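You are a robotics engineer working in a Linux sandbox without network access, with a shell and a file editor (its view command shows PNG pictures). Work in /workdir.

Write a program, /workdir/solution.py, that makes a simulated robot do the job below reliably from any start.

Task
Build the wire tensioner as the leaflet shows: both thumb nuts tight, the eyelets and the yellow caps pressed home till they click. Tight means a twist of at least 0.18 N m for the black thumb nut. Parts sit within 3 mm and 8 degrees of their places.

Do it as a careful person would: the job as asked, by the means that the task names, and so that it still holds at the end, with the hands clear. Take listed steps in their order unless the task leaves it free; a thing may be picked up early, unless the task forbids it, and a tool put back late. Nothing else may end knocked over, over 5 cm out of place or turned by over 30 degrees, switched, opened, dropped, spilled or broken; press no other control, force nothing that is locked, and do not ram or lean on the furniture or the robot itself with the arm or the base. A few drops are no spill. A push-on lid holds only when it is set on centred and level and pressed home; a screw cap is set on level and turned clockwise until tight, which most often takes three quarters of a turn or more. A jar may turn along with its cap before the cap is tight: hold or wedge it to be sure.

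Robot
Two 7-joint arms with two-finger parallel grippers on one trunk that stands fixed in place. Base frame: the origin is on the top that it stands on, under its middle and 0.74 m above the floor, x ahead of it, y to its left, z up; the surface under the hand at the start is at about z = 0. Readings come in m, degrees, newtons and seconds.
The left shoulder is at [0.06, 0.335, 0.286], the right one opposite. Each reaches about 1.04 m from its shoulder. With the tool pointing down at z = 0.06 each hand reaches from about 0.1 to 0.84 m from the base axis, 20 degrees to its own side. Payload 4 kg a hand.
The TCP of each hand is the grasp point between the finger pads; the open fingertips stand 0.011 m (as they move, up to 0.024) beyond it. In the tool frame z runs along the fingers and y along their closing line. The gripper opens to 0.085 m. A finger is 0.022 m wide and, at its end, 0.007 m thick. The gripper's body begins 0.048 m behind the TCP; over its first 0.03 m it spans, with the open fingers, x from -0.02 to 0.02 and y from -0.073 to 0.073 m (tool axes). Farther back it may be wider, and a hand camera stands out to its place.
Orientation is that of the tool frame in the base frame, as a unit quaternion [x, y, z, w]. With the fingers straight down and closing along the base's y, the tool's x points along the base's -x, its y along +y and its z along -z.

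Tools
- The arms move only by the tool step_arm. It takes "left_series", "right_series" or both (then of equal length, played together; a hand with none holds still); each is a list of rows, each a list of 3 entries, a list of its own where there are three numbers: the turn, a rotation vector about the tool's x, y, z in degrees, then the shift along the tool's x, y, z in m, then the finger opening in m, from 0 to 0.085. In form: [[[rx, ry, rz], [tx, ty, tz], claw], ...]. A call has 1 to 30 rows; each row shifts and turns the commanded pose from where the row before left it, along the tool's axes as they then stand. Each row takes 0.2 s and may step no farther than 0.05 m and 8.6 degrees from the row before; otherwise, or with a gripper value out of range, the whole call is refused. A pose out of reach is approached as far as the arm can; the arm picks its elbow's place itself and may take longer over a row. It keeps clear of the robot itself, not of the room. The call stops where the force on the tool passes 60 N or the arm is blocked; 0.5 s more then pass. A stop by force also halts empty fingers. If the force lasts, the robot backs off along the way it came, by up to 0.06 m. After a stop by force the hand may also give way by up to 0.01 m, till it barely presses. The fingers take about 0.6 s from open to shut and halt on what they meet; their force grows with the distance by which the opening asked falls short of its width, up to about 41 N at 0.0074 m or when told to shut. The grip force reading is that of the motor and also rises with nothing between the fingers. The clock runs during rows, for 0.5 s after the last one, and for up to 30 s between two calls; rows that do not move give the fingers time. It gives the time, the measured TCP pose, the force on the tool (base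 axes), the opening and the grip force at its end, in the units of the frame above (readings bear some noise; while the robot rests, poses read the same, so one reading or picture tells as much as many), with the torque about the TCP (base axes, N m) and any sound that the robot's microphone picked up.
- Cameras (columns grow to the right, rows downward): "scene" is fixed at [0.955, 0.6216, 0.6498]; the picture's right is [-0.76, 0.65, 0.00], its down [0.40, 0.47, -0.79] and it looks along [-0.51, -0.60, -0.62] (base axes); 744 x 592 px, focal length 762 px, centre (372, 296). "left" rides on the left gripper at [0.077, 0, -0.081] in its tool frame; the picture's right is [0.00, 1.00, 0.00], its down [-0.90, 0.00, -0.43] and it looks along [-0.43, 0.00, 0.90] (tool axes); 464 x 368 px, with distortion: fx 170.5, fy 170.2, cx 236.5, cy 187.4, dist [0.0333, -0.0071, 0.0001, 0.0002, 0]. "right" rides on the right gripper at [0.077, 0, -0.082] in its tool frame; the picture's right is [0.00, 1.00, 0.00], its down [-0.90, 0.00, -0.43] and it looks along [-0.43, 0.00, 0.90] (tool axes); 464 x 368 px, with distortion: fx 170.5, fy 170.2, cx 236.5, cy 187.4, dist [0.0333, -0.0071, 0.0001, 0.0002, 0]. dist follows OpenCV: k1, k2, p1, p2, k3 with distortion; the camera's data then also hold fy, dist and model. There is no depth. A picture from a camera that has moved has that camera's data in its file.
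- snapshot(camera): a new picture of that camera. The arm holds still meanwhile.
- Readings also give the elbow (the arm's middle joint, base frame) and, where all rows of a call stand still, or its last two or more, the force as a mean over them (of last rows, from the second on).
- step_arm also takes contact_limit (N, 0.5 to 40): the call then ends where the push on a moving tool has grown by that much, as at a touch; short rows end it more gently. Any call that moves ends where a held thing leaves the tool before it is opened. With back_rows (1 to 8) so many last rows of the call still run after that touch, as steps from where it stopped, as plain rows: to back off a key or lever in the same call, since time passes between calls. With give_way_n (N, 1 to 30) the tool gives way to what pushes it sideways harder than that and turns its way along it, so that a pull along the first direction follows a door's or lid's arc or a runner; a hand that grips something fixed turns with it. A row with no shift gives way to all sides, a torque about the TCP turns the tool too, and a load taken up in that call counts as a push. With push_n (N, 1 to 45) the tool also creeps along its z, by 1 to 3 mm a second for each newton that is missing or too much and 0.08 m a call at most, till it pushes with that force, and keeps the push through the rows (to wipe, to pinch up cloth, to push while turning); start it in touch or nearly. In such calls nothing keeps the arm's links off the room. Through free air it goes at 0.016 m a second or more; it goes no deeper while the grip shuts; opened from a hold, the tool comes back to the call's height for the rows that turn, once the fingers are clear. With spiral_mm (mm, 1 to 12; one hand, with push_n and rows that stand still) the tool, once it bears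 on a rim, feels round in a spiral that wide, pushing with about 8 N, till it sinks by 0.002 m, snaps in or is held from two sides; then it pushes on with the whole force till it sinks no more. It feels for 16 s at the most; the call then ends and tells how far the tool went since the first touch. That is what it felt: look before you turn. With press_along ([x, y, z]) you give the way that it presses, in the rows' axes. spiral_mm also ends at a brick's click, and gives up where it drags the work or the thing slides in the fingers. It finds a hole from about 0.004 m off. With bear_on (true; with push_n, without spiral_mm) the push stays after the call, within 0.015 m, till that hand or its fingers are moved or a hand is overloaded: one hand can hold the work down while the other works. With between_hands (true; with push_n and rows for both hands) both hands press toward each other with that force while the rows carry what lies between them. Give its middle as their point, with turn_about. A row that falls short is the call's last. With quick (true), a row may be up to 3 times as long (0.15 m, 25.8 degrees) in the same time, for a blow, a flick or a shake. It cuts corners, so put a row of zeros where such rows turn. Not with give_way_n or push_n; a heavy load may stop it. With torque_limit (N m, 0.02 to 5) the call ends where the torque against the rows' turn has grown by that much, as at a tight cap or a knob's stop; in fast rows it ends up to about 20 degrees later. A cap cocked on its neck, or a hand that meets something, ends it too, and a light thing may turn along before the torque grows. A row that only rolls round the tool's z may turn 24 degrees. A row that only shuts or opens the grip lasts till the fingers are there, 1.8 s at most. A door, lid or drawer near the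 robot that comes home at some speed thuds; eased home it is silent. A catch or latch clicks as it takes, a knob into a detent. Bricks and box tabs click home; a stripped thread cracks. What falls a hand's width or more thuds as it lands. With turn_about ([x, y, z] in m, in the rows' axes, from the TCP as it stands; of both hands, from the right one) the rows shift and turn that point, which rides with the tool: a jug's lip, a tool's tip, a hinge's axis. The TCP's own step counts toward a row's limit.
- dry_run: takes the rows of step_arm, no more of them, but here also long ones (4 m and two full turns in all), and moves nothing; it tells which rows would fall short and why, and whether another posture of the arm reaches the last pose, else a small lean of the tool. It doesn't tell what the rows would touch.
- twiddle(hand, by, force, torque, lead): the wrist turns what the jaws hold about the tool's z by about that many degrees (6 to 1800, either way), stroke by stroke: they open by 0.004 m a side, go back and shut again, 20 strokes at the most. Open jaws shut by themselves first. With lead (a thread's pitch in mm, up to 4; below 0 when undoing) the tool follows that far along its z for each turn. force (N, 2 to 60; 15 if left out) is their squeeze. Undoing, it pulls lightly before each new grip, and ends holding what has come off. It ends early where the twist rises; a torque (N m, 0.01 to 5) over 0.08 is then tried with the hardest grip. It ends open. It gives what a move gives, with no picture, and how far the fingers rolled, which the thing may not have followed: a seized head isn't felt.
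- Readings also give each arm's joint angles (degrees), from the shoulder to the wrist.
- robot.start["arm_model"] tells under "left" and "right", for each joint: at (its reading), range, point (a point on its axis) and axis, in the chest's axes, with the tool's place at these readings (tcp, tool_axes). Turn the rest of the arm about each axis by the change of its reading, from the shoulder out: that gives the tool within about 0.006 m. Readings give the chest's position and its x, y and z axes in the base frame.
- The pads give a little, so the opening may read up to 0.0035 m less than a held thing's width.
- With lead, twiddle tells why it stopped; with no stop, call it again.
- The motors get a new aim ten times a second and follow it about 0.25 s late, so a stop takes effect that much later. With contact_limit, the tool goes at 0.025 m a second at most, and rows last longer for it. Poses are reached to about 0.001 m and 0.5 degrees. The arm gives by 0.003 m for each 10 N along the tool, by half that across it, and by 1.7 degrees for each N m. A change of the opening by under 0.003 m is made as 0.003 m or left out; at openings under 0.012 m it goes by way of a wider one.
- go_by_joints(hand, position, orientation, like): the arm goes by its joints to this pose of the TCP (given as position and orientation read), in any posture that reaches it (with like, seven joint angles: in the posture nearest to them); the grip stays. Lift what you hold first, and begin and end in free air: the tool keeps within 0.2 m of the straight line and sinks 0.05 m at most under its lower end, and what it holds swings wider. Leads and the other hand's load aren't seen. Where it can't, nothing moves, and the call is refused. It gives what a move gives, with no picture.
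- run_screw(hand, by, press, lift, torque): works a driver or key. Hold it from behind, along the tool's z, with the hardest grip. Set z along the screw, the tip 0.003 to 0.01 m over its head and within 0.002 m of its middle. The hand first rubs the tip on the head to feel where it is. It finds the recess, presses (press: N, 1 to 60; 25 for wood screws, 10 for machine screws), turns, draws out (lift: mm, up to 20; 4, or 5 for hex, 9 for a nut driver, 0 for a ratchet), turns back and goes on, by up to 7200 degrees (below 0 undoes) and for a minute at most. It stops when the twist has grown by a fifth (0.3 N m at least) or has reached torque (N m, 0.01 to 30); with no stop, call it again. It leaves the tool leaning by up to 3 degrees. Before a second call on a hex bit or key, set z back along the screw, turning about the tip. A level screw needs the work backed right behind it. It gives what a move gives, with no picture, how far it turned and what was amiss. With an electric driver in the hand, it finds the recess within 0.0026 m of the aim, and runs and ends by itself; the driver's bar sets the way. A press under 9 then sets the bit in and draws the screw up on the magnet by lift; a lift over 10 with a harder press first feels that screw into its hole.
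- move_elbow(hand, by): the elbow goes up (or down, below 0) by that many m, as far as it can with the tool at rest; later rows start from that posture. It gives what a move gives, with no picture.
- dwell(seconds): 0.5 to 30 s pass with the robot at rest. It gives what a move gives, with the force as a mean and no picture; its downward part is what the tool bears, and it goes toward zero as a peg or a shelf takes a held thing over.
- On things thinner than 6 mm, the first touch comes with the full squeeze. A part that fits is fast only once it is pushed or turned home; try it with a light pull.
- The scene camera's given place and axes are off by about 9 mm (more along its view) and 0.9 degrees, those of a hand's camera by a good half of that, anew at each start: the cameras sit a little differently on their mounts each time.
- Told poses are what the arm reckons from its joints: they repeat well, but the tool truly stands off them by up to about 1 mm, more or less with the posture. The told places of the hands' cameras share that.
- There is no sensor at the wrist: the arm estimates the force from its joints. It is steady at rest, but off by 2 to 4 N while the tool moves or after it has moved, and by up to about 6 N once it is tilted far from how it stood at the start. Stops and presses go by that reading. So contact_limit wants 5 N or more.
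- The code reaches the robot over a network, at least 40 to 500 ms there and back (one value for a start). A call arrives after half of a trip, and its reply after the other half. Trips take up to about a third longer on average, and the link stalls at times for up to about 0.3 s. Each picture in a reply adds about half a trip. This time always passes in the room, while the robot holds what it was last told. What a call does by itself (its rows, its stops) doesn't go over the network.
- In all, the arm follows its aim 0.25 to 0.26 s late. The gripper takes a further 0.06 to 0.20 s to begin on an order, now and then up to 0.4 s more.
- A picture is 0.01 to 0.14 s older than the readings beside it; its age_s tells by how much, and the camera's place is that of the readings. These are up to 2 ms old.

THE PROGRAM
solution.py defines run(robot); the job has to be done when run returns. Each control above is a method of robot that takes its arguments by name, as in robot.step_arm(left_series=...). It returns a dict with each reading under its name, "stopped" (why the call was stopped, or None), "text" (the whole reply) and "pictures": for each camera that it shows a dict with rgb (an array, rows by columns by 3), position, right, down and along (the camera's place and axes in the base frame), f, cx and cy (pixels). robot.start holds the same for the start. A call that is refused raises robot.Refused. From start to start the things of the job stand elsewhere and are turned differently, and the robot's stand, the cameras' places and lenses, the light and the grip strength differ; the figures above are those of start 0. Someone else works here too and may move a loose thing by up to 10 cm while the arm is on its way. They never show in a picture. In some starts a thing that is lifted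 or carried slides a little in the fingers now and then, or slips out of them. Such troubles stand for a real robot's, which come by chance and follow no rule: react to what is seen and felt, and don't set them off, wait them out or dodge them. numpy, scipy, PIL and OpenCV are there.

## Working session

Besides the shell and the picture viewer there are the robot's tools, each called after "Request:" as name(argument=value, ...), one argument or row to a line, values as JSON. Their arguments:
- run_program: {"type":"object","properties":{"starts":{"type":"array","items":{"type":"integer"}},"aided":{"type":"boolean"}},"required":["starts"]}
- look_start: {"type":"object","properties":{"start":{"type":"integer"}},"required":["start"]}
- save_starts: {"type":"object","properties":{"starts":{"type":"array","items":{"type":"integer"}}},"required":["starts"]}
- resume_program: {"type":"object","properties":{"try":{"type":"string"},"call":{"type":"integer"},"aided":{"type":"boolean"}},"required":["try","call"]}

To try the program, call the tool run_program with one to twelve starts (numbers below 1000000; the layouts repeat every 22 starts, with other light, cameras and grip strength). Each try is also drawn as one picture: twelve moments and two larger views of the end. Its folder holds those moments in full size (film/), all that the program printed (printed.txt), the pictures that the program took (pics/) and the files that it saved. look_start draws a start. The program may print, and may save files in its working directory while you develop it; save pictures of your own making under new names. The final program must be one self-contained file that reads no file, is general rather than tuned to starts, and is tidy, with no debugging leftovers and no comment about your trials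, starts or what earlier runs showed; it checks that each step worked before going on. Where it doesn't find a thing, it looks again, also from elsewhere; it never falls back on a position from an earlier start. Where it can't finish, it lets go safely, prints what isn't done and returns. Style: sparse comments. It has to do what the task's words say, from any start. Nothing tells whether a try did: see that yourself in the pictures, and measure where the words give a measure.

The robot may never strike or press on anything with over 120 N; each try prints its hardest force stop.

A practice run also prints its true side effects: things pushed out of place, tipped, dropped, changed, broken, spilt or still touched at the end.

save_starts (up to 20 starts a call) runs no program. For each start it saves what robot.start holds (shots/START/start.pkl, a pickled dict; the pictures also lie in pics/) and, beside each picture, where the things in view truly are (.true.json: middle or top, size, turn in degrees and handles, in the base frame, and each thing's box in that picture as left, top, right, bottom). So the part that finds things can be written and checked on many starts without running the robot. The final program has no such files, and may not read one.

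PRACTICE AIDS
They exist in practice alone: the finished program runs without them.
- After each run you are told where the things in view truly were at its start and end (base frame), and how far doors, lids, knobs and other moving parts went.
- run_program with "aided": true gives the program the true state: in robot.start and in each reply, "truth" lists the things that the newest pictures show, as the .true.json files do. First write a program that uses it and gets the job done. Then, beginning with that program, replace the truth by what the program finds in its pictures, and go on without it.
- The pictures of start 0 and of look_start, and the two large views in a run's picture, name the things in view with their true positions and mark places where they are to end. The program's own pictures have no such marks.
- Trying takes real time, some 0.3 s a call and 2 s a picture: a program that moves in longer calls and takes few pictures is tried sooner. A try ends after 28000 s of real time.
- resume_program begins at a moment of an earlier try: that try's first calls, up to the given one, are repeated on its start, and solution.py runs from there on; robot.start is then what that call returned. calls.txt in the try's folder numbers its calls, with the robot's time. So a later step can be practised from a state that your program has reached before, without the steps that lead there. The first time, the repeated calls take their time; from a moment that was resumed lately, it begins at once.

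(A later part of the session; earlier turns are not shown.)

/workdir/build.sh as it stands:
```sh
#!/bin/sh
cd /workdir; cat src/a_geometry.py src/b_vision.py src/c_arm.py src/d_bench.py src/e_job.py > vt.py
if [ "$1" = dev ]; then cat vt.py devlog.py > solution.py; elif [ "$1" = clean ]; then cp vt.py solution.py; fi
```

```bash
cd /workdir; awk '{t=$2; sub(/s\]/,"",t); if (t+0>1380) print}' runs/048_start13/log.txt | grep -v "flew\|move_elbow" | cut -c1-190 | head -90
```

```text
[674 1384s]     feel free [ 0.5 -0.2  0.3] F 1.6
[676 1386s]   took (253.4,-422.7,0.0 y0.0) s1.00 op 15.6 in hand [-0.1  0.   0.2]
[677 1387s]     step_arm {} (337.2,-312.7,103.4 y-129.2) F [0.9, -1.6, 0.3] op 0.0 q  ['stopped in row 4 (left hand): the held thing left the tool']
[677 1387s] !! the cap slipped out of the fingers
[677 1387s] STEP cap over the plate pulley real 2215
[677 1387s]     let go, part at (335.6,-315.5,74.8 y-128.8)
[688 1419s]   examined cap -> None (-90.0,139.7,0.0 y-0.0)  tilt 0 doubt 0 []
[688 1419s]   search for cap 2
[700 1453s]   examined cap -> cap (240.0,-480.3,13.7 y57.8) askew tilt 179 doubt 0 [('ning cap', [0.24, -0.481, 0.007], 180)]
[700 1453s]   pick right cap (372.6,-135.7,7.3 y98.5) (389,-133,30 h9 t-10) aside e9.6 s1.00 w0.97
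[706 1467s]     feel free [-0.3  0.6 -0.4] F 2.9
[708 1470s]   took (372.6,-135.7,7.3 y98.5) s1.00 op 15.6 in hand [ 0.2  0.  -0.4]
[712 1477s]     feel free [-0.3 -0.4  0.4] F 2.9
[712 1477s]     let go, part at (424.5,-0.3,7.5 y123.2)
[716 1480s]   aside (445,13,110 h33 t-10)
[723 1489s]   examined cap -> cap (423.6,-1.2,7.6 y124.3) askew tilt 90 doubt 0 [('ning cap', [0.43, 0.002, 0.008], 90)]
[723 1489s]   pick right cap (423.6,-1.2,7.6 y124.3) (436,7,28 h34 t-20) aside e2.5 s1.00 w0.97
[727 1497s]     feel free [ 0.3 -0.4 -0.8] F 1.4
[729 1499s]   took (423.6,-1.2,7.6 y124.3) s1.00 op 15.6 in hand [-0.1  0.  -0.8]
[734 1509s]     feel free [ 0.6  1.  -0. ] F 4.3
[734 1509s]     let go, part at (475.6,25.9,3.8 y103.6)
[738 1512s]   aside (445,58,91 h-47 t50)
[745 1522s]   examined cap -> cap (474.4,29.1,0.0 y0.0)  tilt 0 doubt 0 [('ning cap', [0.474, 0.028, 0.007], 0)]
[745 1522s]   pick left cap (474.4,29.1,0.0 y0.0) (474,29,26 h-30 t0) direct e3.4 s1.00 w1.00
[752 1539s]     feel free [-0.3  0.1 -0.1] F 0.5
[755 1542s]   took (474.7,27.1,0.0 y0.0) s0.97 op 15.6 in hand [0.3 0.  0.1]
[757 1545s]     plate (294.9,-50.7,0.0 y-90.1) [([0.295, -0.05], -90.0)] uncovered 0 lever (-0.3,0.4,0.0 y0.4)
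[762 1552s]     feel touch [0.6 0.2 2. ] F 2.1
[762 1552s]     threaded True [0.4 0.  1.6] rest 1.6 entry 8.0
[766 1555s]     step_arm {} (253.3,-80.4,52.4 y-60.2) F [1.3, 2.0, 16.1] op 0.0156 q  ['heard: snap']
[767 1556s]     press 26 True 3.5/5 3.4/10 3.4/13 2.6/16 2.6/4
[767 1556s]     let go, part at (253.5,-80.6,26.6 y-60.2)
[769 1558s] STEP cap on the pivot real 2410
[770 1558s]   pick left cap (314.2,-165.7,19.4 y8.3) (308,-162,45 h16 t-10) aside e8.6 s1.00 w0.98
[774 1566s]     feel free [ 0.3 -0.3  0.5] F 2.9
[776 1568s]   took (314.2,-165.7,19.4 y8.3) s1.00 op 13.5 in hand [-0.3  0.   1.1]
[780 1574s]     feel free [-0.6  0.4  1.1] F 5.1
[780 1574s]     let go, part at (424.5,0.5,8.1 y-37.4)
[784 1577s]   aside (431,4,113 h-37 t-10)
[791 1588s]   examined cap -> cap (431.8,9.9,7.6 y143.9) askew tilt 90 doubt 0 [('ning cap', [0.429, 0.005, 0.008], 85)]
[791 1588s]   pick left cap (431.8,9.9,7.6 y143.9) (421,-5,28 h-126 t-30) aside e0.9 s1.00 w0.93
[796 1597s]     feel free [-0.1 -0.8 -0.3] F 2.3
[798 1599s]   took (431.8,9.9,7.6 y143.9) s1.00 op 14.7 in hand [-0.8  0.  -0.1]
[803 1607s]     feel free [0.5 0.6 1. ] F 5.6
[803 1607s]     let go, part at (425.6,0.5,2.8 y178.2)
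[807 1610s]   aside (453,26,99 h-138 t40)
[814 1620s]   examined cap -> cap (429.1,1.6,13.7 y135.9) askew tilt 180 doubt 0 [('ning cap', [0.429, 0.002, 0.007], 180)]
[814 1620s]   pick left cap (429.1,1.6,13.7 y135.9) (422,-13,27 h-116 t-40) aside e9.2 s1.00 w0.95
[818 1629s]     feel free [-0.3  0.2 -0.2] F 1.9
[820 1631s]   took (429.1,1.6,13.7 y135.9) s1.00 op 15.9 in hand [ 0.2  0.  -0.4]
[824 1639s]     feel free [ 0.8 -0.1  0.5] F 4.5
[824 1639s]     let go, part at (425.8,-0.1,8.4 y132.3)
[828 1642s]   aside (458,30,91 h-138 t50)
[835 1652s]   examined cap -> cap (423.0,3.2,8.0 y129.7) askew tilt 90 doubt 0 [('ning cap', [0.418, -0.001, 0.008], 90)]
[835 1652s]   pick left cap (423.0,3.2,8.0 y129.7) (408,-10,28 h-140 t-40) aside e0.9 s1.00 w0.96
[840 1664s]     feel free [-0.7 -0.2  0.4] F 1.7
[842 1666s]   took (423.0,3.2,8.0 y129.7) s1.00 op 15.6 in hand [-0.4  0.   0.7]
[846 1674s]     feel free [ 0.8 -0.1  0.2] F 3.2
[846 1674s]     let go, part at (425.8,-0.2,2.0 y-166.5)
[850 1677s]   aside (446,25,104 h-130 t30)
[857 1686s]   examined cap -> cap (425.1,0.0,0.0 y0.0)  tilt 0 doubt 0 [('ning cap', [0.426, 0.001, 0.007], 0)]
[857 1686s]   pick left cap (425.1,0.0,0.0 y0.0) (425,0,26 h-45 t0) direct e1.6 s1.00 w0.99
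[861 1692s]     feel free [ 0.1 -0.1  0.8] F 1.8
[864 1694s]   took (426.0,-0.6,0.0 y-0.0) s0.97 op 15.9 in hand [-0.2  0.   1. ]
[866 1696s]     plate (294.8,-50.7,0.0 y-90.1) [([0.295, -0.05], -90.0)] uncovered 0 lever (0.1,0.4,0.0 y0.7)
[869 1700s]     feel touch [ 0.7 -0.5  2.1] F 2.3
[869 1700s]     threaded True [ 0.8 -0.4  1.7] rest 1.6 entry 8.0
[876 1705s]     step_arm {} (340.9,-113.2,49.0 y-60.1) F [0.2, 1.5, 22.6] op 0.0159 q  ['heard: snap']
[877 1706s]     press 26 True 3.7/4 3.6/9 3.6/12 3.5/15 3.5/19 3.3/22 2.3/23 2.3/1
[877 1706s]     let go, part at (341.0,-113.3,22.3 y-60.1)
[879 1708s] STEP cap on the dancer arm real 2605
[880 1709s]   pick right cap (240.0,-480.3,13.7 y57.8) (241,-495,28 h-87 t-41) aside e9.9 s1.00 w0.78
[886 1722s]     feel free [ 0.5 -0.8  0.6] F 2.1
[888 1724s]   took (240.0,-480.3,13.7 y57.8) s1.00 op 14.7 in hand [-0.4  0.   0.8]
[893 1734s]     feel free [-0.6  0.2  0.4] F 3.3
[893 1734s]     let go, part at (424.4,-24.8,9.8 y53.7)
[897 1737s]   aside (401,5,99 h-50 t40)
[904 1747s]   examined cap -> cap (431.4,-32.6,7.8 y-139.1) askew tilt 90 doubt 0 [('ning cap', [0.427, -0.029, 0.008], 85)]
[904 1747s]   pick right cap (431.4,-32.6,7.8 y-139.1) (418,-17,28 h131 t-40) aside e0.7 s1.00 w0.93
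[908 1755s]     feel free [ 0.5 -0.4  0.3] F 3.3
[910 1757s]   took (431.4,-32.6,7.8 y-139.1) s1.00 op 14.7 in hand [ 0.7  0.  -0.1]
[915 1767s]     feel free [0.2 0.4 1. ] F 3.2
[915 1767s]     let go, part at (425.1,0.4,2.7 y166.6)
[919 1770s]   aside (446,-26,103 h130 t30)
[926 1780s]   examined cap -> cap (426.2,-1.8,14.1 y134.5) askew tilt 180 doubt 0 [('ning cap', [0.426, -0.003, 0.007], 180)]
[926 1780s]   pick right cap (426.2,-1.8,14.1 y134.5) (439,-8,29 h-24 t-40) aside e9.5 s1.00 w0.98
[930 1787s]     feel free [-0.1  0.2 -0.1] F 2.1
[932 1789s]   took (426.2,-1.8,14.1 y134.5) s1.00 op 15.9 in hand [ 0.1  0.  -0.1]
[937 1799s]     feel free [-0.3  0.3  0.6] F 4.8
[937 1799s]     let go, part at (449.7,50.4,10.0 y-117.8)
```

```bash
cd /workdir; ./build.sh clean; cmp vt.py solution.py; python -m pyflakes solution.py 2>&1 | head; awk 'length>120' solution.py; grep -n "truth\|open(\|pickle" solution.py; rm -rf src_049; cp -r src src_049; md5sum solution.py
```

```text
python3.13: No module named pyflakes
225dcebd4a5414d47bdb23275241f6a5  solution.py
```

Request:
run_program(
  starts=[198,199,200,201,202,203,204,205,206,207,208,209],
)

```text
start 198: the program ran to its end; ended at 1234 s after 611 calls; force stops 0; side effects: none; picture: runs/049_start198/film.png
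truly, at the start (base frame, m): tensioner plate middle [0.466, 0.102, 0.029], turned -9.0 degrees; steel pressure disc middle [0.683, 0.038, 0.004], turned 153.0 degrees; white wiper pad middle [0.495, -0.097, 0.005], turned -147.0 degrees; white wiper pad middle [0.772, 0.129, 0.005], turned 168.0 degrees; steel pressure disc middle [0.595, -0.065, 0.004], turned 114.0 degrees; tension wheel middle [0.798, -0.007, 0.008], turned -75.0 degrees; orange dancer arm middle [0.193, 0.242, 0.016], turned 140.0 degrees; pink guide pulley middle [0.247, 0.002, 0.006], turned -42.0 degrees; pink guide pulley middle [0.192, 0.125, 0.006], turned 137.0 degrees; black thumb nut middle [0.614, 0.283, 0.008], turned -116.0 degrees; black thumb nut middle [0.526, -0.035, 0.008], turned -145.0 degrees; yellow retaining cap middle [0.145, 0.169, 0.007], turned -5.0 degrees; yellow retaining cap middle [0.25, 0.113, 0.007], turned 28.0 degrees; yellow retaining cap middle [0.279, -0.148, 0.007], turned -19.0 degrees; red wire eyelet middle [0.155, -0.018, 0.007], turned 91.0 degrees; leaflet middle [0.556, -0.267, 0.133], turned 180.0 degrees
truly, at the end (base frame, m): tensioner plate middle [0.464, 0.099, 0.029], turned -9.0 degrees; steel pressure disc middle [0.384, 0.076, 0.046], turned 144.0 degrees; white wiper pad middle [0.384, 0.077, 0.027], turned -127.0 degrees; white wiper pad middle [0.384, 0.076, 0.037], turned -145.0 degrees; steel pressure disc middle [0.384, 0.076, 0.018], turned 134.0 degrees; tension wheel middle [0.457, 0.131, 0.022], turned -174.0 degrees; orange dancer arm middle [0.549, 0.095, 0.028], turned -67.0 degrees; pink guide pulley middle [0.566, 0.055, 0.029], turned -4.0 degrees; pink guide pulley middle [0.487, 0.053, 0.02], turned 98.0 degrees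; black thumb nut middle [0.457, 0.13, 0.039], turned -139.0 degrees; black thumb nut middle [0.384, 0.076, 0.058], turned 166.0 degrees; yellow retaining cap middle [0.487, 0.053, 0.033], turned -43.0 degrees; yellow retaining cap middle [0.532, 0.133, 0.029], turned 65.0 degrees; yellow retaining cap middle [0.566, 0.055, 0.042], turned -113.0 degrees; red wire eyelet middle [0.602, 0.127, 0.023], turned 171.0 degrees; red wire eyelet middle [0.328, 0.086, 0.023], turned -9.0 degrees
the fingers missed the nut
the tensioner is built

start 199: the program ran to its end; ended at 1172 s after 652 calls; force stops 0; side effects: none; picture: runs/049_start199/film.png
truly, at the start (base frame, m): tensioner plate middle [0.295, 0.1, 0.029], turned -90.0 degrees; steel pressure disc middle [0.435, 0.176, 0.004], turned -158.0 degrees; white wiper pad middle [0.121, 0.131, 0.005], turned 15.0 degrees; white wiper pad middle [0.489, 0.397, 0.005], turned -39.0 degrees; steel pressure disc middle [0.091, 0.203, 0.004], turned 168.0 degrees; tension wheel middle [0.217, 0.344, 0.008], turned -173.0 degrees; orange dancer arm middle [0.231, -0.269, 0.016], turned 177.0 degrees; pink guide pulley middle [0.444, -0.285, 0.006], turned -130.0 degrees; pink guide pulley middle [0.465, -0.145, 0.006], turned 60.0 degrees; black thumb nut middle [0.327, 0.299, 0.008], turned -24.0 degrees; black thumb nut middle [0.403, 0.316, 0.008], turned 42.0 degrees; yellow retaining cap middle [0.276, -0.116, 0.007], turned 60.0 degrees; yellow retaining cap middle [0.495, 0.092, 0.007], turned -30.0 degrees; yellow retaining cap middle [0.112, 0.054, 0.007], turned -131.0 degrees; red wire eyelet middle [0.45, 0.195, 0.012], turned 45.0 degrees; red wire eyelet middle [0.426, -0.214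, 0.007], turned 58.0 degrees
truly, at the end (base frame, m): tensioner plate middle [0.295, 0.1, 0.029], turned -90.0 degrees; tension wheel middle [0.325, 0.112, 0.022], turned 173.0 degrees; orange dancer arm middle [0.305, 0.015, 0.028], turned -146.0 degrees; pink guide pulley middle [0.269, -0.009, 0.029], turned -81.0 degrees; pink guide pulley middle [0.253, 0.07, 0.02], turned 91.0 degrees; black thumb nut middle [0.325, 0.112, 0.039], turned 59.0 degrees; yellow retaining cap middle [0.34, 0.038, 0.029], turned 31.0 degrees; yellow retaining cap middle [0.269, -0.01, 0.042], turned 145.0 degrees; red wire eyelet middle [0.345, -0.032, 0.023], turned -90.0 degrees; red wire eyelet middle [0.26, 0.232, 0.024], turned -91.0 degrees
the eyelet does not look as it should
the eyelet is not where it was
the fingers missed the pad
the cap needs another grip
the cap needs another grip
the tensioner is built

start 200: the program ran to its end; ended at 934 s after 536 calls; force stops 0; side effects: none; picture: runs/049_start200/film.png
truly, at the start (base frame, m): tensioner plate middle [0.55, -0.055, 0.029], turned 0.0 degrees; steel pressure disc middle [0.362, -0.029, 0.004], turned 167.0 degrees; white wiper pad middle [0.333, -0.107, 0.005], turned -15.0 degrees; white wiper pad middle [0.478, -0.179, 0.005], turned -100.0 degrees; steel pressure disc middle [0.475, -0.291, 0.004], turned -44.0 degrees; tension wheel middle [0.49, 0.145, 0.008], turned -153.0 degrees; orange dancer arm middle [0.735, 0.139, 0.016], turned 96.0 degrees; pink guide pulley middle [0.632, 0.173, 0.006], turned -111.0 degrees; pink guide pulley middle [0.831, 0.04, 0.006], turned -118.0 degrees; black thumb nut middle [0.314, 0.029, 0.008], turned 7.0 degrees; black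 thumb nut middle [0.259, 0.019, 0.008], turned 64.0 degrees; yellow retaining cap middle [0.601, -0.199, 0.007], turned 5.0 degrees; yellow retaining cap middle [0.534, 0.074, 0.007], turned 60.0 degrees; yellow retaining cap middle [0.756, -0.213, 0.007], turned 156.0 degrees; red wire eyelet middle [0.69, -0.19, 0.007], turned -171.0 degrees; red wire eyelet middle [0.786, -0.07, 0.007], turned -25.0 degrees
truly, at the end (base frame, m): tensioner plate middle [0.548, -0.055, 0.029], turned 1.0 degrees; steel pressure disc middle [0.474, -0.09, 0.018], turned 151.0 degrees; white wiper pad middle [0.474, -0.09, 0.037], turned 0.0 degrees; white wiper pad middle [0.474, -0.091, 0.027], turned -95.0 degrees; steel pressure disc middle [0.474, -0.09, 0.046], turned -14.0 degrees; tension wheel middle [0.536, -0.025, 0.022], turned -153.0 degrees; orange dancer arm middle [0.632, -0.044, 0.028], turned -57.0 degrees; pink guide pulley middle [0.579, -0.096, 0.02], turned -141.0 degrees; pink guide pulley middle [0.656, -0.08, 0.029], turned -148.0 degrees; black thumb nut middle [0.474, -0.091, 0.058], turned -53.0 degrees; black thumb nut middle [0.536, -0.025, 0.039], turned 35.0 degrees; yellow retaining cap middle [0.61, -0.009, 0.029], turned 20.0 degrees; yellow retaining cap middle [0.579, -0.097, 0.033], turned 46.0 degrees; yellow retaining cap middle [0.656, -0.08, 0.042], turned 162.0 degrees; red wire eyelet middle [0.68, -0.004, 0.023], turned -180.0 degrees; red wire eyelet middle [0.417, -0.091, 0.023], turned 0.0 degrees
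the fingers missed the eyelet
the tensioner is built

start 201: the program ran to its end; ended at 1006 s after 579 calls; force stops 0; side effects: none; picture: runs/049_start201/film.png
truly, at the start (base frame, m): tensioner plate middle [0.295, 0.0, 0.029], turned -90.0 degrees; steel pressure disc middle [0.319, 0.24, 0.004], turned -68.0 degrees; white wiper pad middle [0.404, 0.215, 0.005], turned -62.0 degrees; white wiper pad middle [0.491, -0.019, 0.005], turned -174.0 degrees; steel pressure disc middle [0.256, 0.255, 0.004], turned 64.0 degrees; tension wheel middle [0.463, 0.14, 0.008], turned -2.0 degrees; orange dancer arm middle [0.18, -0.301, 0.016], turned 99.0 degrees; pink guide pulley middle [0.419, -0.011, 0.006], turned -104.0 degrees; pink guide pulley middle [0.345, -0.321, 0.006], turned -124.0 degrees; black thumb nut middle [0.139, -0.004, 0.008], turned -46.0 degrees; black thumb nut middle [0.157, 0.1, 0.008], turned 95.0 degrees; yellow retaining cap middle [0.368, -0.246, 0.007], turned -169.0 degrees; yellow retaining cap middle [0.396, -0.128, 0.007], turned -68.0 degrees; yellow retaining cap middle [0.269, -0.301, 0.007], turned -122.0 degrees; red wire eyelet middle [0.42, 0.062, 0.007], turned 99.0 degrees; red wire eyelet middle [0.519, -0.241, 0.007], turned 160.0 degrees
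truly, at the end (base frame, m): tensioner plate middle [0.296, -0.001, 0.029], turned -90.0 degrees; steel pressure disc middle [0.262, 0.074, 0.018], turned -52.0 degrees; white wiper pad middle [0.261, 0.074, 0.027], turned -63.0 degrees; white wiper pad middle [0.261, 0.074, 0.037], turned -150.0 degrees; steel pressure disc middle [0.261, 0.074, 0.046], turned 47.0 degrees; tension wheel middle [0.326, 0.011, 0.022], turned -2.0 degrees; orange dancer arm middle [0.306, -0.085, 0.028], turned -148.0 degrees; pink guide pulley middle [0.269, -0.109, 0.029], turned 153.0 degrees; pink guide pulley middle [0.253, -0.031, 0.02], turned -124.0 degrees; black thumb nut middle [0.326, 0.011, 0.039], turned 14.0 degrees; black thumb nut middle [0.261, 0.074, 0.058], turned 49.0 degrees; yellow retaining cap middle [0.254, -0.031, 0.033], turned -169.0 degrees; yellow retaining cap middle [0.269, -0.109, 0.042], turned 40.0 degrees; yellow retaining cap middle [0.341, -0.063, 0.029], turned -108.0 degrees; red wire eyelet middle [0.261, 0.131, 0.023], turned -90.0 degrees; red wire eyelet middle [0.346, -0.133, 0.023], turned 90.0 degrees
the fingers missed the eyelet
the lever needs another grip
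the pulley needs another grip
the cap needs another grip
the tensioner is built

start 202: the program ran to its end; ended at 1168 s after 614 calls; force stops 0; side effects: none; picture: runs/049_start202/film.png
truly, at the start (base frame, m): tensioner plate middle [0.295, 0.0, 0.029], turned -90.0 degrees; steel pressure disc middle [0.418, 0.365, 0.004], turned -22.0 degrees; white wiper pad middle [0.163, 0.308, 0.005], turned 61.0 degrees; white wiper pad middle [0.26, 0.324, 0.005], turned 103.0 degrees; steel pressure disc middle [0.189, 0.206, 0.004], turned -160.0 degrees; tension wheel middle [0.513, 0.15, 0.008], turned 14.0 degrees; orange dancer arm middle [0.11, 0.028, 0.016], turned -121.0 degrees; pink guide pulley middle [0.121, -0.157, 0.006], turned 2.0 degrees; pink guide pulley middle [0.465, 0.012, 0.006], turned -53.0 degrees; black thumb nut middle [0.166, 0.145, 0.008], turned -29.0 degrees; black thumb nut middle [0.366, -0.218, 0.008], turned -117.0 degrees; yellow retaining cap middle [0.281, -0.306, 0.007], turned -97.0 degrees; yellow retaining cap middle [0.401, -0.268, 0.007], turned -138.0 degrees; red wire eyelet middle [0.178, 0.078, 0.007], turned 102.0 degrees; red wire eyelet middle [0.437, -0.191, 0.007], turned 174.0 degrees; leaflet middle [0.68, -0.116, 0.133], turned -96.0 degrees
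truly, at the end (base frame, m): tensioner plate middle [0.295, -0.001, 0.029], turned -90.0 degrees; steel pressure disc middle [0.26, 0.074, 0.046], turned 69.0 degrees; white wiper pad middle [0.26, 0.074, 0.037], turned 71.0 degrees; white wiper pad middle [0.26, 0.075, 0.027], turned 91.0 degrees; steel pressure disc middle [0.261, 0.074, 0.018], turned -174.0 degrees; tension wheel middle [0.326, 0.011, 0.022], turned 15.0 degrees; orange dancer arm middle [0.305, -0.085, 0.028], turned -148.0 degrees; pink guide pulley middle [0.268, -0.108, 0.029], turned -40.0 degrees; pink guide pulley middle [0.253, -0.03, 0.02], turned -68.0 degrees; black thumb nut middle [0.26, 0.074, 0.058], turned -73.0 degrees; black thumb nut middle [0.325, 0.011, 0.039], turned -101.0 degrees; yellow retaining cap middle [0.268, -0.108, 0.042], turned 22.0 degrees; yellow retaining cap middle [0.253, -0.031, 0.033], turned -82.0 degrees; yellow retaining cap middle [0.34, -0.063, 0.029], turned -137.0 degrees; red wire eyelet middle [0.261, 0.131, 0.023], turned 90.0 degrees; red wire eyelet middle [0.346, -0.133, 0.023], turned -90.0 degrees
the eyelet needs another grip
the fingers missed the eyelet
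the tensioner is built

start 203: the program ran to its end; ended at 1229 s after 625 calls; force stops 0; side effects: none; picture: runs/049_start203/film.png
truly, at the start (base frame, m): tensioner plate middle [0.295, -0.1, 0.029], turned -90.0 degrees; steel pressure disc middle [0.425, 0.05, 0.004], turned 163.0 degrees; white wiper pad middle [0.275, 0.296, 0.005], turned 77.0 degrees; white wiper pad middle [0.109, 0.083, 0.005], turned -76.0 degrees; steel pressure disc middle [0.515, -0.133, 0.004], turned 145.0 degrees; tension wheel middle [0.345, 0.149, 0.008], turned -141.0 degrees; orange dancer arm middle [0.193, -0.337, 0.016], turned -107.0 degrees; pink guide pulley middle [0.428, -0.037, 0.006], turned 173.0 degrees; pink guide pulley middle [0.407, -0.297, 0.006], turned -35.0 degrees; black thumb nut middle [0.172, -0.036, 0.008], turned 17.0 degrees; black thumb nut middle [0.441, 0.181, 0.008], turned -163.0 degrees; yellow retaining cap middle [0.493, -0.357, 0.007], turned -21.0 degrees; yellow retaining cap middle [0.136, -0.153, 0.007], turned 81.0 degrees; yellow retaining cap middle [0.521, -0.228, 0.007], turned -27.0 degrees; red wire eyelet middle [0.513, 0.006, 0.007], turned 15.0 degrees; red wire eyelet middle [0.157, -0.112, 0.007], turned -1.0 degrees
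truly, at the end (base frame, m): tensioner plate middle [0.295, -0.1, 0.029], turned -90.0 degrees; steel pressure disc middle [0.26, -0.026, 0.046], turned 178.0 degrees; white wiper pad middle [0.26, -0.025, 0.027], turned 62.0 degrees; white wiper pad middle [0.26, -0.025, 0.037], turned -103.0 degrees; steel pressure disc middle [0.26, -0.025, 0.018], turned 134.0 degrees; tension wheel middle [0.325, -0.088, 0.022], turned -154.0 degrees; orange dancer arm middle [0.306, -0.185, 0.028], turned -146.0 degrees; pink guide pulley middle [0.253, -0.13, 0.02], turned 158.0 degrees; pink guide pulley middle [0.27, -0.209, 0.029], turned -150.0 degrees; black thumb nut middle [0.325, -0.088, 0.039], turned 33.0 degrees; black thumb nut middle [0.26, -0.025, 0.058], turned -176.0 degrees; yellow retaining cap middle [0.27, -0.209, 0.042], turned 13.0 degrees; yellow retaining cap middle [0.253, -0.13, 0.033], turned 97.0 degrees; yellow retaining cap middle [0.34, -0.162, 0.029], turned -85.0 degrees; red wire eyelet middle [0.26, 0.032, 0.023], turned 91.0 degrees; red wire eyelet middle [0.345, -0.232, 0.023], turned -90.0 degrees
the nut has slid in the fingers
no clear way for the left arm
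no clear way for the left arm
no clear way for the left arm
the tensioner is built

start 204: the program ran to its end; ended at 1156 s after 609 calls; force stops 0; side effects: none; picture: runs/049_start204/film.png
truly, at the start (base frame, m): tensioner plate middle [0.3, -0.022, 0.029], turned -102.0 degrees; steel pressure disc middle [0.353, 0.288, 0.004], turned 14.0 degrees; white wiper pad middle [0.155, 0.131, 0.005], turned -37.0 degrees; white wiper pad middle [0.291, 0.347, 0.005], turned 96.0 degrees; steel pressure disc middle [0.478, 0.233, 0.004], turned -176.0 degrees; tension wheel middle [0.402, 0.37, 0.008], turned -169.0 degrees; orange dancer arm middle [0.208, -0.289, 0.016], turned -156.0 degrees; pink guide pulley middle [0.148, -0.043, 0.006], turned 102.0 degrees; pink guide pulley middle [0.463, -0.147, 0.006], turned 170.0 degrees; black thumb nut middle [0.529, 0.22, 0.008], turned 90.0 degrees; black thumb nut middle [0.282, 0.254, 0.008], turned 96.0 degrees; yellow retaining cap middle [0.497, 0.019, 0.007], turned -119.0 degrees; yellow retaining cap middle [0.529, -0.019, 0.007], turned -32.0 degrees; yellow retaining cap middle [0.347, -0.314, 0.007], turned -81.0 degrees; red wire eyelet middle [0.464, -0.229, 0.007], turned -56.0 degrees; red wire eyelet middle [0.505, -0.091, 0.007], turned 20.0 degrees
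truly, at the end (base frame, m): tensioner plate middle [0.3, -0.022, 0.029], turned -102.0 degrees; steel pressure disc middle [0.281, 0.058, 0.018], turned 18.0 degrees; white wiper pad middle [0.281, 0.058, 0.027], turned -42.0 degrees; tension wheel middle [0.331, -0.017, 0.022], turned 122.0 degrees; orange dancer arm middle [0.293, -0.108, 0.028], turned -157.0 degrees; pink guide pulley middle [0.254, -0.126, 0.029], turned 36.0 degrees; pink guide pulley middle [0.252, -0.043, 0.02], turned 159.0 degrees; black thumb nut middle [0.332, -0.017, 0.039], turned 62.0 degrees; yellow retaining cap middle [0.253, -0.043, 0.033], turned -146.0 degrees; yellow retaining cap middle [0.331, -0.092, 0.029], turned -69.0 degrees; yellow retaining cap middle [0.253, -0.125, 0.042], turned -87.0 degrees; red wire eyelet middle [0.323, -0.162, 0.023], turned 79.0 degrees
the eyelet needs another grip
found no eyelet that can be taken and fitted
the tensioner is built

start 205: the program ran to its end; ended at 1081 s after 629 calls; force stops 0; side effects: none; picture: runs/049_start205/film.png
truly, at the start (base frame, m): tensioner plate middle [0.445, 0.216, 0.029], turned -45.0 degrees; steel pressure disc middle [0.565, -0.029, 0.004], turned 16.0 degrees; white wiper pad middle [0.721, 0.116, 0.005], turned 51.0 degrees; white wiper pad middle [0.725, -0.019, 0.005], turned 63.0 degrees; steel pressure disc middle [0.799, 0.206, 0.004], turned 28.0 degrees; tension wheel middle [0.266, -0.155, 0.008], turned 72.0 degrees; orange dancer arm middle [0.161, 0.032, 0.016], turned -65.0 degrees; pink guide pulley middle [0.428, -0.003, 0.006], turned 134.0 degrees; pink guide pulley middle [0.17, -0.077, 0.006], turned -30.0 degrees; black thumb nut middle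 [0.651, 0.045, 0.008], turned 32.0 degrees; black thumb nut middle [0.556, -0.118, 0.008], turned 116.0 degrees; yellow retaining cap middle [0.091, 0.005, 0.007], turned 21.0 degrees; yellow retaining cap middle [0.22, -0.009, 0.007], turned -145.0 degrees; yellow retaining cap middle [0.404, -0.132, 0.007], turned 50.0 degrees; red wire eyelet middle [0.494, -0.117, 0.007], turned -4.0 degrees; red wire eyelet middle [0.505, -0.061, 0.007], turned 17.0 degrees
truly, at the end (base frame, m): tensioner plate middle [0.445, 0.216, 0.029], turned -45.0 degrees; steel pressure disc middle [0.367, 0.245, 0.018], turned 45.0 degrees; white wiper pad middle [0.367, 0.245, 0.037], turned -166.0 degrees; white wiper pad middle [0.367, 0.245, 0.027], turned 49.0 degrees; steel pressure disc middle [0.366, 0.245, 0.046], turned -62.0 degrees; tension wheel middle [0.457, 0.246, 0.022], turned 118.0 degrees; orange dancer arm middle [0.511, 0.164, 0.028], turned -103.0 degrees; pink guide pulley middle [0.436, 0.166, 0.02], turned 149.0 degrees; pink guide pulley middle [0.501, 0.122, 0.029], turned -43.0 degrees; black thumb nut middle [0.457, 0.246, 0.039], turned 63.0 degrees; black thumb nut middle [0.367, 0.245, 0.058], turned 34.0 degrees; yellow retaining cap middle [0.501, 0.121, 0.042], turned 86.0 degrees; yellow retaining cap middle [0.52, 0.204, 0.029], turned -98.0 degrees; yellow retaining cap middle [0.436, 0.165, 0.033], turned 110.0 degrees; red wire eyelet middle [0.573, 0.158, 0.023], turned -45.0 degrees; red wire eyelet middle [0.327, 0.285, 0.023], turned -46.0 degrees
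the tensioner is built

start 206: the program ran to its end; ended at 1144 s after 713 calls; force stops 0; side effects: none; picture: runs/049_start206/film.png
truly, at the start (base frame, m): tensioner plate middle [0.245, 0.15, 0.029], turned -90.0 degrees; steel pressure disc middle [0.036, 0.234, 0.004], turned 176.0 degrees; white wiper pad middle [0.169, 0.376, 0.005], turned -160.0 degrees; white wiper pad middle [0.301, 0.425, 0.005], turned 149.0 degrees; steel pressure disc middle [0.372, 0.184, 0.004], turned -166.0 degrees; tension wheel middle [0.381, 0.453, 0.008], turned 48.0 degrees; orange dancer arm middle [0.288, -0.104, 0.016], turned 123.0 degrees; pink guide pulley middle [0.279, -0.241, 0.006], turned 148.0 degrees; pink guide pulley middle [0.058, -0.085, 0.006], turned -3.0 degrees; black thumb nut middle [0.493, 0.167, 0.008], turned -84.0 degrees; black thumb nut middle [0.423, -0.056, 0.008], turned -34.0 degrees; yellow retaining cap middle [0.462, 0.114, 0.007], turned 18.0 degrees; yellow retaining cap middle [0.434, 0.176, 0.007], turned -16.0 degrees; yellow retaining cap middle [0.345, 0.136, 0.007], turned -69.0 degrees; red wire eyelet middle [0.079, 0.125, 0.007], turned -114.0 degrees; leaflet middle [0.632, 0.199, 0.133], turned -89.0 degrees
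truly, at the end (base frame, m): tensioner plate middle [0.245, 0.149, 0.029], turned -90.0 degrees; steel pressure disc middle [0.209, 0.225, 0.046], turned 25.0 degrees; white wiper pad middle [0.21, 0.224, 0.027], turned -122.0 degrees; white wiper pad middle [0.21, 0.224, 0.037], turned 108.0 degrees; steel pressure disc middle [0.21, 0.224, 0.018], turned -150.0 degrees; tension wheel middle [0.275, 0.161, 0.022], turned 63.0 degrees; orange dancer arm middle [0.256, 0.063, 0.028], turned -144.0 degrees; pink guide pulley middle [0.203, 0.119, 0.02], turned -136.0 degrees; pink guide pulley middle [0.222, 0.037, 0.029], turned 35.0 degrees; black thumb nut middle [0.21, 0.224, 0.058], turned 175.0 degrees; black thumb nut middle [0.275, 0.161, 0.039], turned 1.0 degrees; yellow retaining cap middle [0.29, 0.087, 0.029], turned 38.0 degrees; yellow retaining cap middle [0.203, 0.119, 0.033], turned 4.0 degrees; red wire eyelet middle [0.296, 0.017, 0.023], turned 90.0 degrees; red wire eyelet middle [0.209, 0.281, 0.023], turned -90.0 degrees
the wheel slipped out of the fingers
the lever needs another grip
the tensioner is built

start 207: the program ran to its end; ended at 1137 s after 670 calls; force stops 0; side effects: none; picture: runs/049_start207/film.png
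truly, at the start (base frame, m): tensioner plate middle [0.245, 0.1, 0.029], turned -90.0 degrees; steel pressure disc middle [0.178, 0.305, 0.004], turned -104.0 degrees; white wiper pad middle [0.465, 0.16, 0.005], turned -174.0 degrees; white wiper pad middle [0.21, 0.459, 0.005], turned -97.0 degrees; steel pressure disc middle [0.242, 0.335, 0.004], turned 67.0 degrees; tension wheel middle [0.341, 0.336, 0.008], turned -179.0 degrees; orange dancer arm middle [0.107, 0.102, 0.016], turned -105.0 degrees; pink guide pulley middle [0.377, -0.212, 0.006], turned -123.0 degrees; pink guide pulley middle [0.386, 0.086, 0.006], turned -141.0 degrees; black thumb nut middle [0.476, 0.328, 0.008], turned -161.0 degrees; black thumb nut middle [0.477, 0.043, 0.008], turned 159.0 degrees; yellow retaining cap middle [0.405, 0.2, 0.007], turned 146.0 degrees; yellow retaining cap middle [0.25, -0.159, 0.007], turned -49.0 degrees; yellow retaining cap middle [0.129, -0.152, 0.007], turned -78.0 degrees; red wire eyelet middle [0.1, 0.005, 0.007], turned 110.0 degrees; red wire eyelet middle [0.177, -0.11, 0.007], turned -103.0 degrees
truly, at the end (base frame, m): tensioner plate middle [0.245, 0.1, 0.029], turned -90.0 degrees; steel pressure disc middle [0.211, 0.174, 0.046], turned 22.0 degrees; white wiper pad middle [0.21, 0.175, 0.027], turned -140.0 degrees; white wiper pad middle [0.21, 0.175, 0.037], turned -59.0 degrees; steel pressure disc middle [0.21, 0.175, 0.018], turned 66.0 degrees; tension wheel middle [0.275, 0.112, 0.022], turned 91.0 degrees; orange dancer arm middle [0.256, 0.014, 0.028], turned -145.0 degrees; pink guide pulley middle [0.203, 0.07, 0.02], turned -135.0 degrees; pink guide pulley middle [0.221, -0.01, 0.029], turned -134.0 degrees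; black thumb nut middle [0.275, 0.112, 0.039], turned -70.0 degrees; black thumb nut middle [0.21, 0.175, 0.058], turned 153.0 degrees; yellow retaining cap middle [0.203, 0.07, 0.033], turned 161.0 degrees; yellow retaining cap middle [0.29, 0.038, 0.029], turned -21.0 degrees; yellow retaining cap middle [0.22, -0.01, 0.042], turned -73.0 degrees; red wire eyelet middle [0.295, -0.032, 0.023], turned -90.0 degrees; red wire eyelet middle [0.21, 0.232, 0.023], turned -90.0 degrees
the disc slipped out of the fingers
the disc is not where it was
the pulley slipped out of the fingers
the tensioner is built

start 208: the program ran to its end; ended at 1204 s after 728 calls; force stops 0; side effects: none; picture: runs/049_start208/film.png
truly, at the start (base frame, m): tensioner plate middle [0.55, -0.055, 0.029], turned 0.0 degrees; steel pressure disc middle [0.453, -0.268, 0.004], turned -35.0 degrees; white wiper pad middle [0.538, -0.223, 0.005], turned -40.0 degrees; white wiper pad middle [0.447, 0.09, 0.005], turned 156.0 degrees; steel pressure disc middle [0.338, 0.147, 0.004], turned -37.0 degrees; tension wheel middle [0.323, 0.006, 0.008], turned -129.0 degrees; orange dancer arm middle [0.74, -0.232, 0.016], turned -9.0 degrees; pink guide pulley middle [0.574, 0.163, 0.006], turned 2.0 degrees; pink guide pulley middle [0.912, -0.01, 0.006], turned -47.0 degrees; black thumb nut middle [0.644, 0.168, 0.008], turned 9.0 degrees; black thumb nut middle [0.22, 0.022, 0.008], turned 91.0 degrees; yellow retaining cap middle [0.827, 0.117, 0.007], turned 156.0 degrees; yellow retaining cap middle [0.64, -0.199, 0.007], turned -163.0 degrees; yellow retaining cap middle [0.744, 0.106, 0.007], turned -80.0 degrees; red wire eyelet middle [0.551, 0.082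, 0.007], turned -111.0 degrees; red wire eyelet middle [0.748, -0.107, 0.007], turned 83.0 degrees
truly, at the end (base frame, m): tensioner plate middle [0.547, -0.056, 0.029], turned 0.0 degrees; steel pressure disc middle [0.472, -0.091, 0.046], turned -19.0 degrees; white wiper pad middle [0.472, -0.091, 0.037], turned -31.0 degrees; white wiper pad middle [0.472, -0.091, 0.027], turned 150.0 degrees; steel pressure disc middle [0.472, -0.091, 0.018], turned -67.0 degrees; tension wheel middle [0.535, -0.026, 0.022], turned -143.0 degrees; orange dancer arm middle [0.632, -0.045, 0.028], turned -56.0 degrees; pink guide pulley middle [0.577, -0.097, 0.02], turned -29.0 degrees; pink guide pulley middle [0.657, -0.081, 0.029], turned -12.0 degrees; black thumb nut middle [0.472, -0.091, 0.058], turned -62.0 degrees; black thumb nut middle [0.535, -0.026, 0.039], turned 61.0 degrees; yellow retaining cap middle [0.657, -0.081, 0.042], turned -67.0 degrees; yellow retaining cap middle [0.577, -0.098, 0.033], turned -147.0 degrees; yellow retaining cap middle [0.609, -0.011, 0.029], turned 21.0 degrees; red wire eyelet middle [0.679, -0.006, 0.023], turned 180.0 degrees; red wire eyelet middle [0.415, -0.091, 0.023], turned 0.0 degrees
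the eyelet slipped out of the fingers
the lever slipped out of the fingers
go_by_joints was refused: it found no way there; nothing moved
the cap slipped out of the fingers
the tensioner is built

start 209: the program ran to its end; ended at 1968 s after 1307 calls; force stops 1, the hardest at 63 N; side effects: none; picture: runs/049_start209/film.png
truly, at the start (base frame, m): tensioner plate middle [0.45, 0.055, 0.029], turned -180.0 degrees; steel pressure disc middle [0.514, -0.15, 0.004], turned -68.0 degrees; white wiper pad middle [0.675, 0.058, 0.005], turned -124.0 degrees; white wiper pad middle [0.66, -0.077, 0.005], turned -31.0 degrees; steel pressure disc middle [0.698, 0.207, 0.004], turned -180.0 degrees; tension wheel middle [0.554, -0.077, 0.008], turned -6.0 degrees; orange dancer arm middle [0.16, 0.168, 0.016], turned -150.0 degrees; pink guide pulley middle [0.251, 0.094, 0.006], turned -50.0 degrees; pink guide pulley middle [0.194, 0.001, 0.006], turned -73.0 degrees; black thumb nut middle [0.754, 0.009, 0.008], turned 72.0 degrees; black thumb nut middle [0.822, 0.099, 0.008], turned -39.0 degrees; yellow retaining cap middle [0.25, -0.058, 0.007], turned -165.0 degrees; yellow retaining cap middle [0.33, 0.24, 0.007], turned 75.0 degrees; yellow retaining cap middle [0.39, 0.157, 0.007], turned -174.0 degrees; red wire eyelet middle [0.427, 0.222, 0.007], turned 111.0 degrees; red wire eyelet middle [0.627, -0.156, 0.007], turned 51.0 degrees
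truly, at the end (base frame, m): tensioner plate middle [0.177, -0.097, 0.034], turned 78.0 degrees; steel pressure disc middle [0.196, -0.177, 0.02], turned -139.0 degrees; white wiper pad middle [0.196, -0.178, 0.039], turned -161.0 degrees; white wiper pad middle [0.196, -0.178, 0.029], turned -120.0 degrees; steel pressure disc middle [0.195, -0.178, 0.048], turned 63.0 degrees; tension wheel middle [0.145, -0.103, 0.027], turned -99.0 degrees; orange dancer arm middle [0.16, 0.168, 0.016], turned -150.0 degrees; pink guide pulley middle [0.251, 0.094, 0.006], turned -50.0 degrees; pink guide pulley middle [0.244, 0.022, 0.006], turned -69.0 degrees; black thumb nut middle [0.196, -0.179, 0.06], turned -125.0 degrees; black thumb nut middle [0.145, -0.104, 0.049], turned -66.0 degrees; yellow retaining cap middle [0.281, -0.18, 0.007], turned 109.0 degrees; yellow retaining cap middle [0.33, 0.24, 0.007], turned 75.0 degrees; yellow retaining cap middle [0.39, 0.157, 0.007], turned -174.0 degrees; red wire eyelet middle [0.154, 0.042, 0.034], turned -101.0 degrees; red wire eyelet middle [0.185, -0.233, 0.023], turned 78.0 degrees
the eyelet needs another grip
the fingers missed the pad
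the thumb nut over the wheel does not go on
the left arm was held up: None
the plate is not to be made out
the plate is not to be made out
the plate is not to be seen
the plate is not to be made out
the plate is not to be made out
the plate is not to be seen
the plate is not to be made out
the plate is not to be made out
the plate is not to be made out
the plate is not to be made out
the plate is not to be made out
the plate is not to be made out
the plate is not to be made out
the plate is not to be made out
found no nut that can be taken and fitted
found no nut that can be taken and fitted
found no nut that can be taken and fitted
found no nut that can be taken and fitted
found no nut that can be taken and fitted
found no nut that can be taken and fitted
found no nut that can be taken and fitted
found no nut that can be taken and fitted
not done: thumb nut over the wheel, dancer arm, pulley on the plate, pulley on the dancer arm, cap over the plate pulley, cap on the pivot, cap on the dancer arm
```

```bash
cd /workdir; ls runs/049_start209 runs/049_start209/film; wc -l runs/049_start209/calls.txt; grep -n -i "stop\|twiddle" runs/049_start209/calls.txt | cut -c1-220 | head -60; cat runs/049_start209/printed.txt | head -8
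```

```text
runs/049_start209:
calls.txt
film
film.png
pics
printed.txt
solution.py

runs/049_start209/film:
00_0s.png
01_66s.png
02_115s.png
03_246s.png
04_567s.png
05_781s.png
06_852s.png
07_893s.png
08_1158s.png
09_1590s.png
10_1766s.png
11_1968s.png
1307 runs/049_start209/calls.txt
350:350 505.6 s twiddle
352:352 567.1 s twiddle
354:354 622.3 s twiddle
356:356 635.0 s twiddle
the eyelet needs another grip
the fingers missed the pad
the thumb nut over the wheel does not go on
the left arm was held up: None
the plate is not to be made out
the plate is not to be made out
the plate is not to be seen
the plate is not to be made out
```

View /workdir/runs/049_start209/film.png

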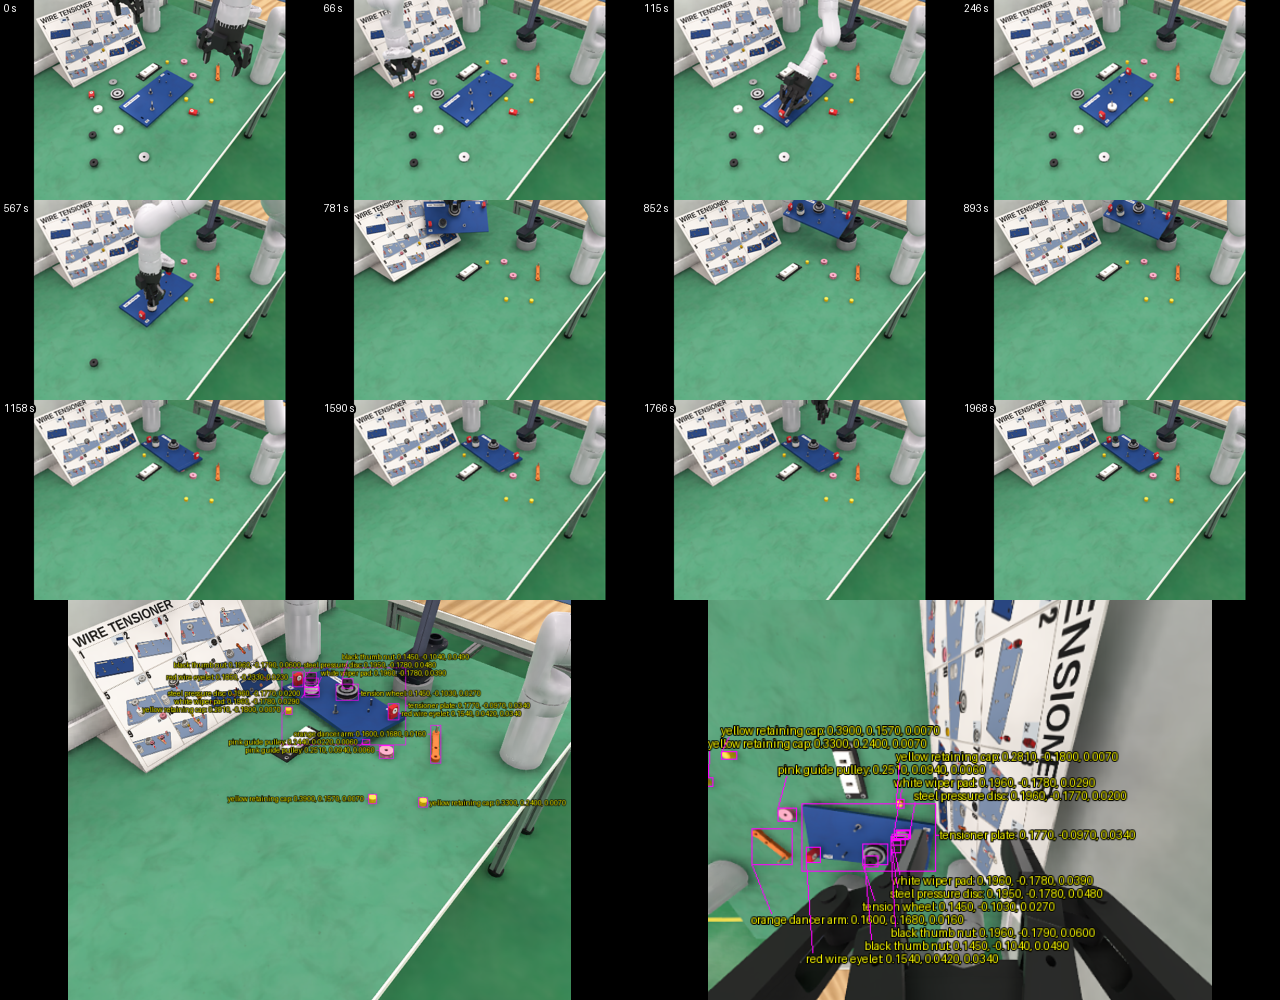

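```bash
cd /workdir; sed -n '356,425p' runs/049_start209/calls.txt | tr '\n' ';'; echo; ls runs/049_start209/pics | head -100 | tr '\n' ' '; grep -h "search\|threaded" runs/048_start*/log.txt | grep -v "search for" | grep -B1 "rest 6.0" | cut -c1-260
```

```text
356 635.0 s twiddle;357 635.9 s step_arm;358 637.0 s step_arm;359 637.2 s dry_run;360 644.0 s step_arm;361 644.2 s snapshot;362 644.5 s dry_run;363 645.6 s step_arm;364 648.1 s step_arm;365 649.2 s step_arm;366 650.2 s step_arm;367 650.5 s dry_run;368 655.3 s step_arm;369 657.7 s move_elbow;370 657.9 s snapshot;371 658.3 s dry_run;372 659.4 s step_arm;373 661.9 s step_arm;374 663.0 s step_arm;375 663.8 s step_arm;376 664.0 s dry_run;377 665.1 s step_arm;378 665.4 s snapshot;379 665.8 s dry_run;380 668.9 s step_arm;381 670.1 s move_elbow;382 670.2 s snapshot;383 670.6 s dry_run;384 671.6 s step_arm;385 674.1 s step_arm;386 675.4 s step_arm;387 675.6 s snapshot;388 676.8 s step_arm;389 677.0 s dry_run;390 678.4 s step_arm;391 678.6 s snapshot;392 679.0 s dry_run;393 680.1 s step_arm;394 681.4 s move_elbow;395 682.3 s step_arm;396 683.2 s step_arm;397 684.1 s step_arm;398 685.7 s step_arm;399 687.4 s step_arm;400 689.1 s step_arm;401 690.8 s step_arm;402 692.5 s step_arm;403 694.2 s step_arm;404 695.9 s step_arm;405 697.6 s step_arm;406 699.3 s step_arm;407 701.0 s step_arm;408 702.7 s step_arm;409 704.4 s step_arm;410 706.1 s step_arm;411 707.8 s step_arm;412 709.6 s step_arm;413 711.3 s step_arm;414 713.0 s step_arm;415 714.7 s step_arm;416 716.4 s step_arm;417 718.0 s step_arm;418 719.8 s step_arm;419 721.4 s step_arm;420 723.1 s step_arm;421 724.8 s step_arm;422 726.5 s step_arm;423 728.2 s step_arm;424 729.9 s step_arm;425 731.6 s step_arm;
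000_left.json 000_left.png 000_right.json 000_right.png 000_scene.json 000_scene.png 001_scene.json 001_scene.png 010_left.json 010_left.png 014_left.json 014_left.png 018_left.json 018_left.png 023_left.json 023_left.png 031_right.json 031_right.png 034_right.json 034_right.png 038_right.json 038_right.png 042_right.json 042_right.png 048_right.json 048_right.png 051_right.json 051_right.png 055_right.json 055_right.png 066_right.json 066_right.png 075_right.json 075_right.png 079_right.json 079_right.png 085_right.json 085_right.png 091_right.json 091_right.png 1003_right.json 1003_right.png 1006_right.json 1006_right.png 1009_right.json 1009_right.png 1013_right.json 1013_right.png 1016_right.json 1016_right.png 1019_right.json 1019_right.png 1022_right.json 1022_right.png 1025_right.json 1025_right.png 1028_right.json 1028_right.png 1031_right.json 1031_right.png 1034_right.json 1034_right.png 1037_right.json 1037_right.png 1040_right.json 1040_right.png 1043_right.json 1043_right.png 1047_right.json 1047_right.png 1055_left.json 1055_left.png 1058_left.json 1058_left.png 1062_left.json 1062_left.png 1065_left.json 1065_left.png 1069_left.json 1069_left.png 1073_left.json 1073_left.png 1076_left.json 1076_left.png 1079_left.json 1079_left.png 1085_right.json 1085_right.png 1088_right.json 1088_right.png 1091_right.json 1091_right.png 1095_right.json 1095_right.png 1098_right.json 1098_right.png 1102_right.json 1102_right.png 1110_left.json 1110_left.png [391 599s]     search True 4.4,-1.9:0.1/9 1.1,1.5:2.5/2
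[391 599s]     threaded True [1.1 1.5 5.8] rest 6.0 entry 8.5
[448 870s]     search True -4.6,-2.2:0.1/7 0.0,0.1:2.1/4
[448 870s]     threaded True [0.  0.1 6.3] rest 6.0 entry 8.5
--
[456 675s]     search True 2.2,-4.2:0.2/8 0.3,0.2:2.5/4
[456 675s]     threaded True [0.3 0.2 5.8] rest 6.0 entry 8.5
[491 900s]     search True 3.1,-4.4:0.5/6 0.1,-0.1:1.6/3
[491 900s]     threaded True [ 0.1 -0.1  6.4] rest 6.0 entry 8.5
--
[295 491s]     search True 2.9,-4.9:0.2/11 0.2,0.2:2.5/4
[295 491s]     threaded True [0.2 0.2 5.8] rest 6.0 entry 8.5
[370 807s]     search True 4.0,-3.0:0.4/9 0.4,0.6:1.7/5
[370 807s]     threaded True [0.4 0.6 6.4] rest 6.0 entry 8.5
--
[381 605s]     search True 5.3,-2.4:0.4/7 0.6,-0.3:2.6/4
[381 605s]     threaded True [ 0.7 -0.3  5.5] rest 6.0 entry 8.5
[481 952s]     search True 4.7,-1.5:-0.0/4 -0.6,0.9:2.1/4
[481 952s]     threaded True [-0.6  0.8  6.4] rest 6.0 entry 8.5
```

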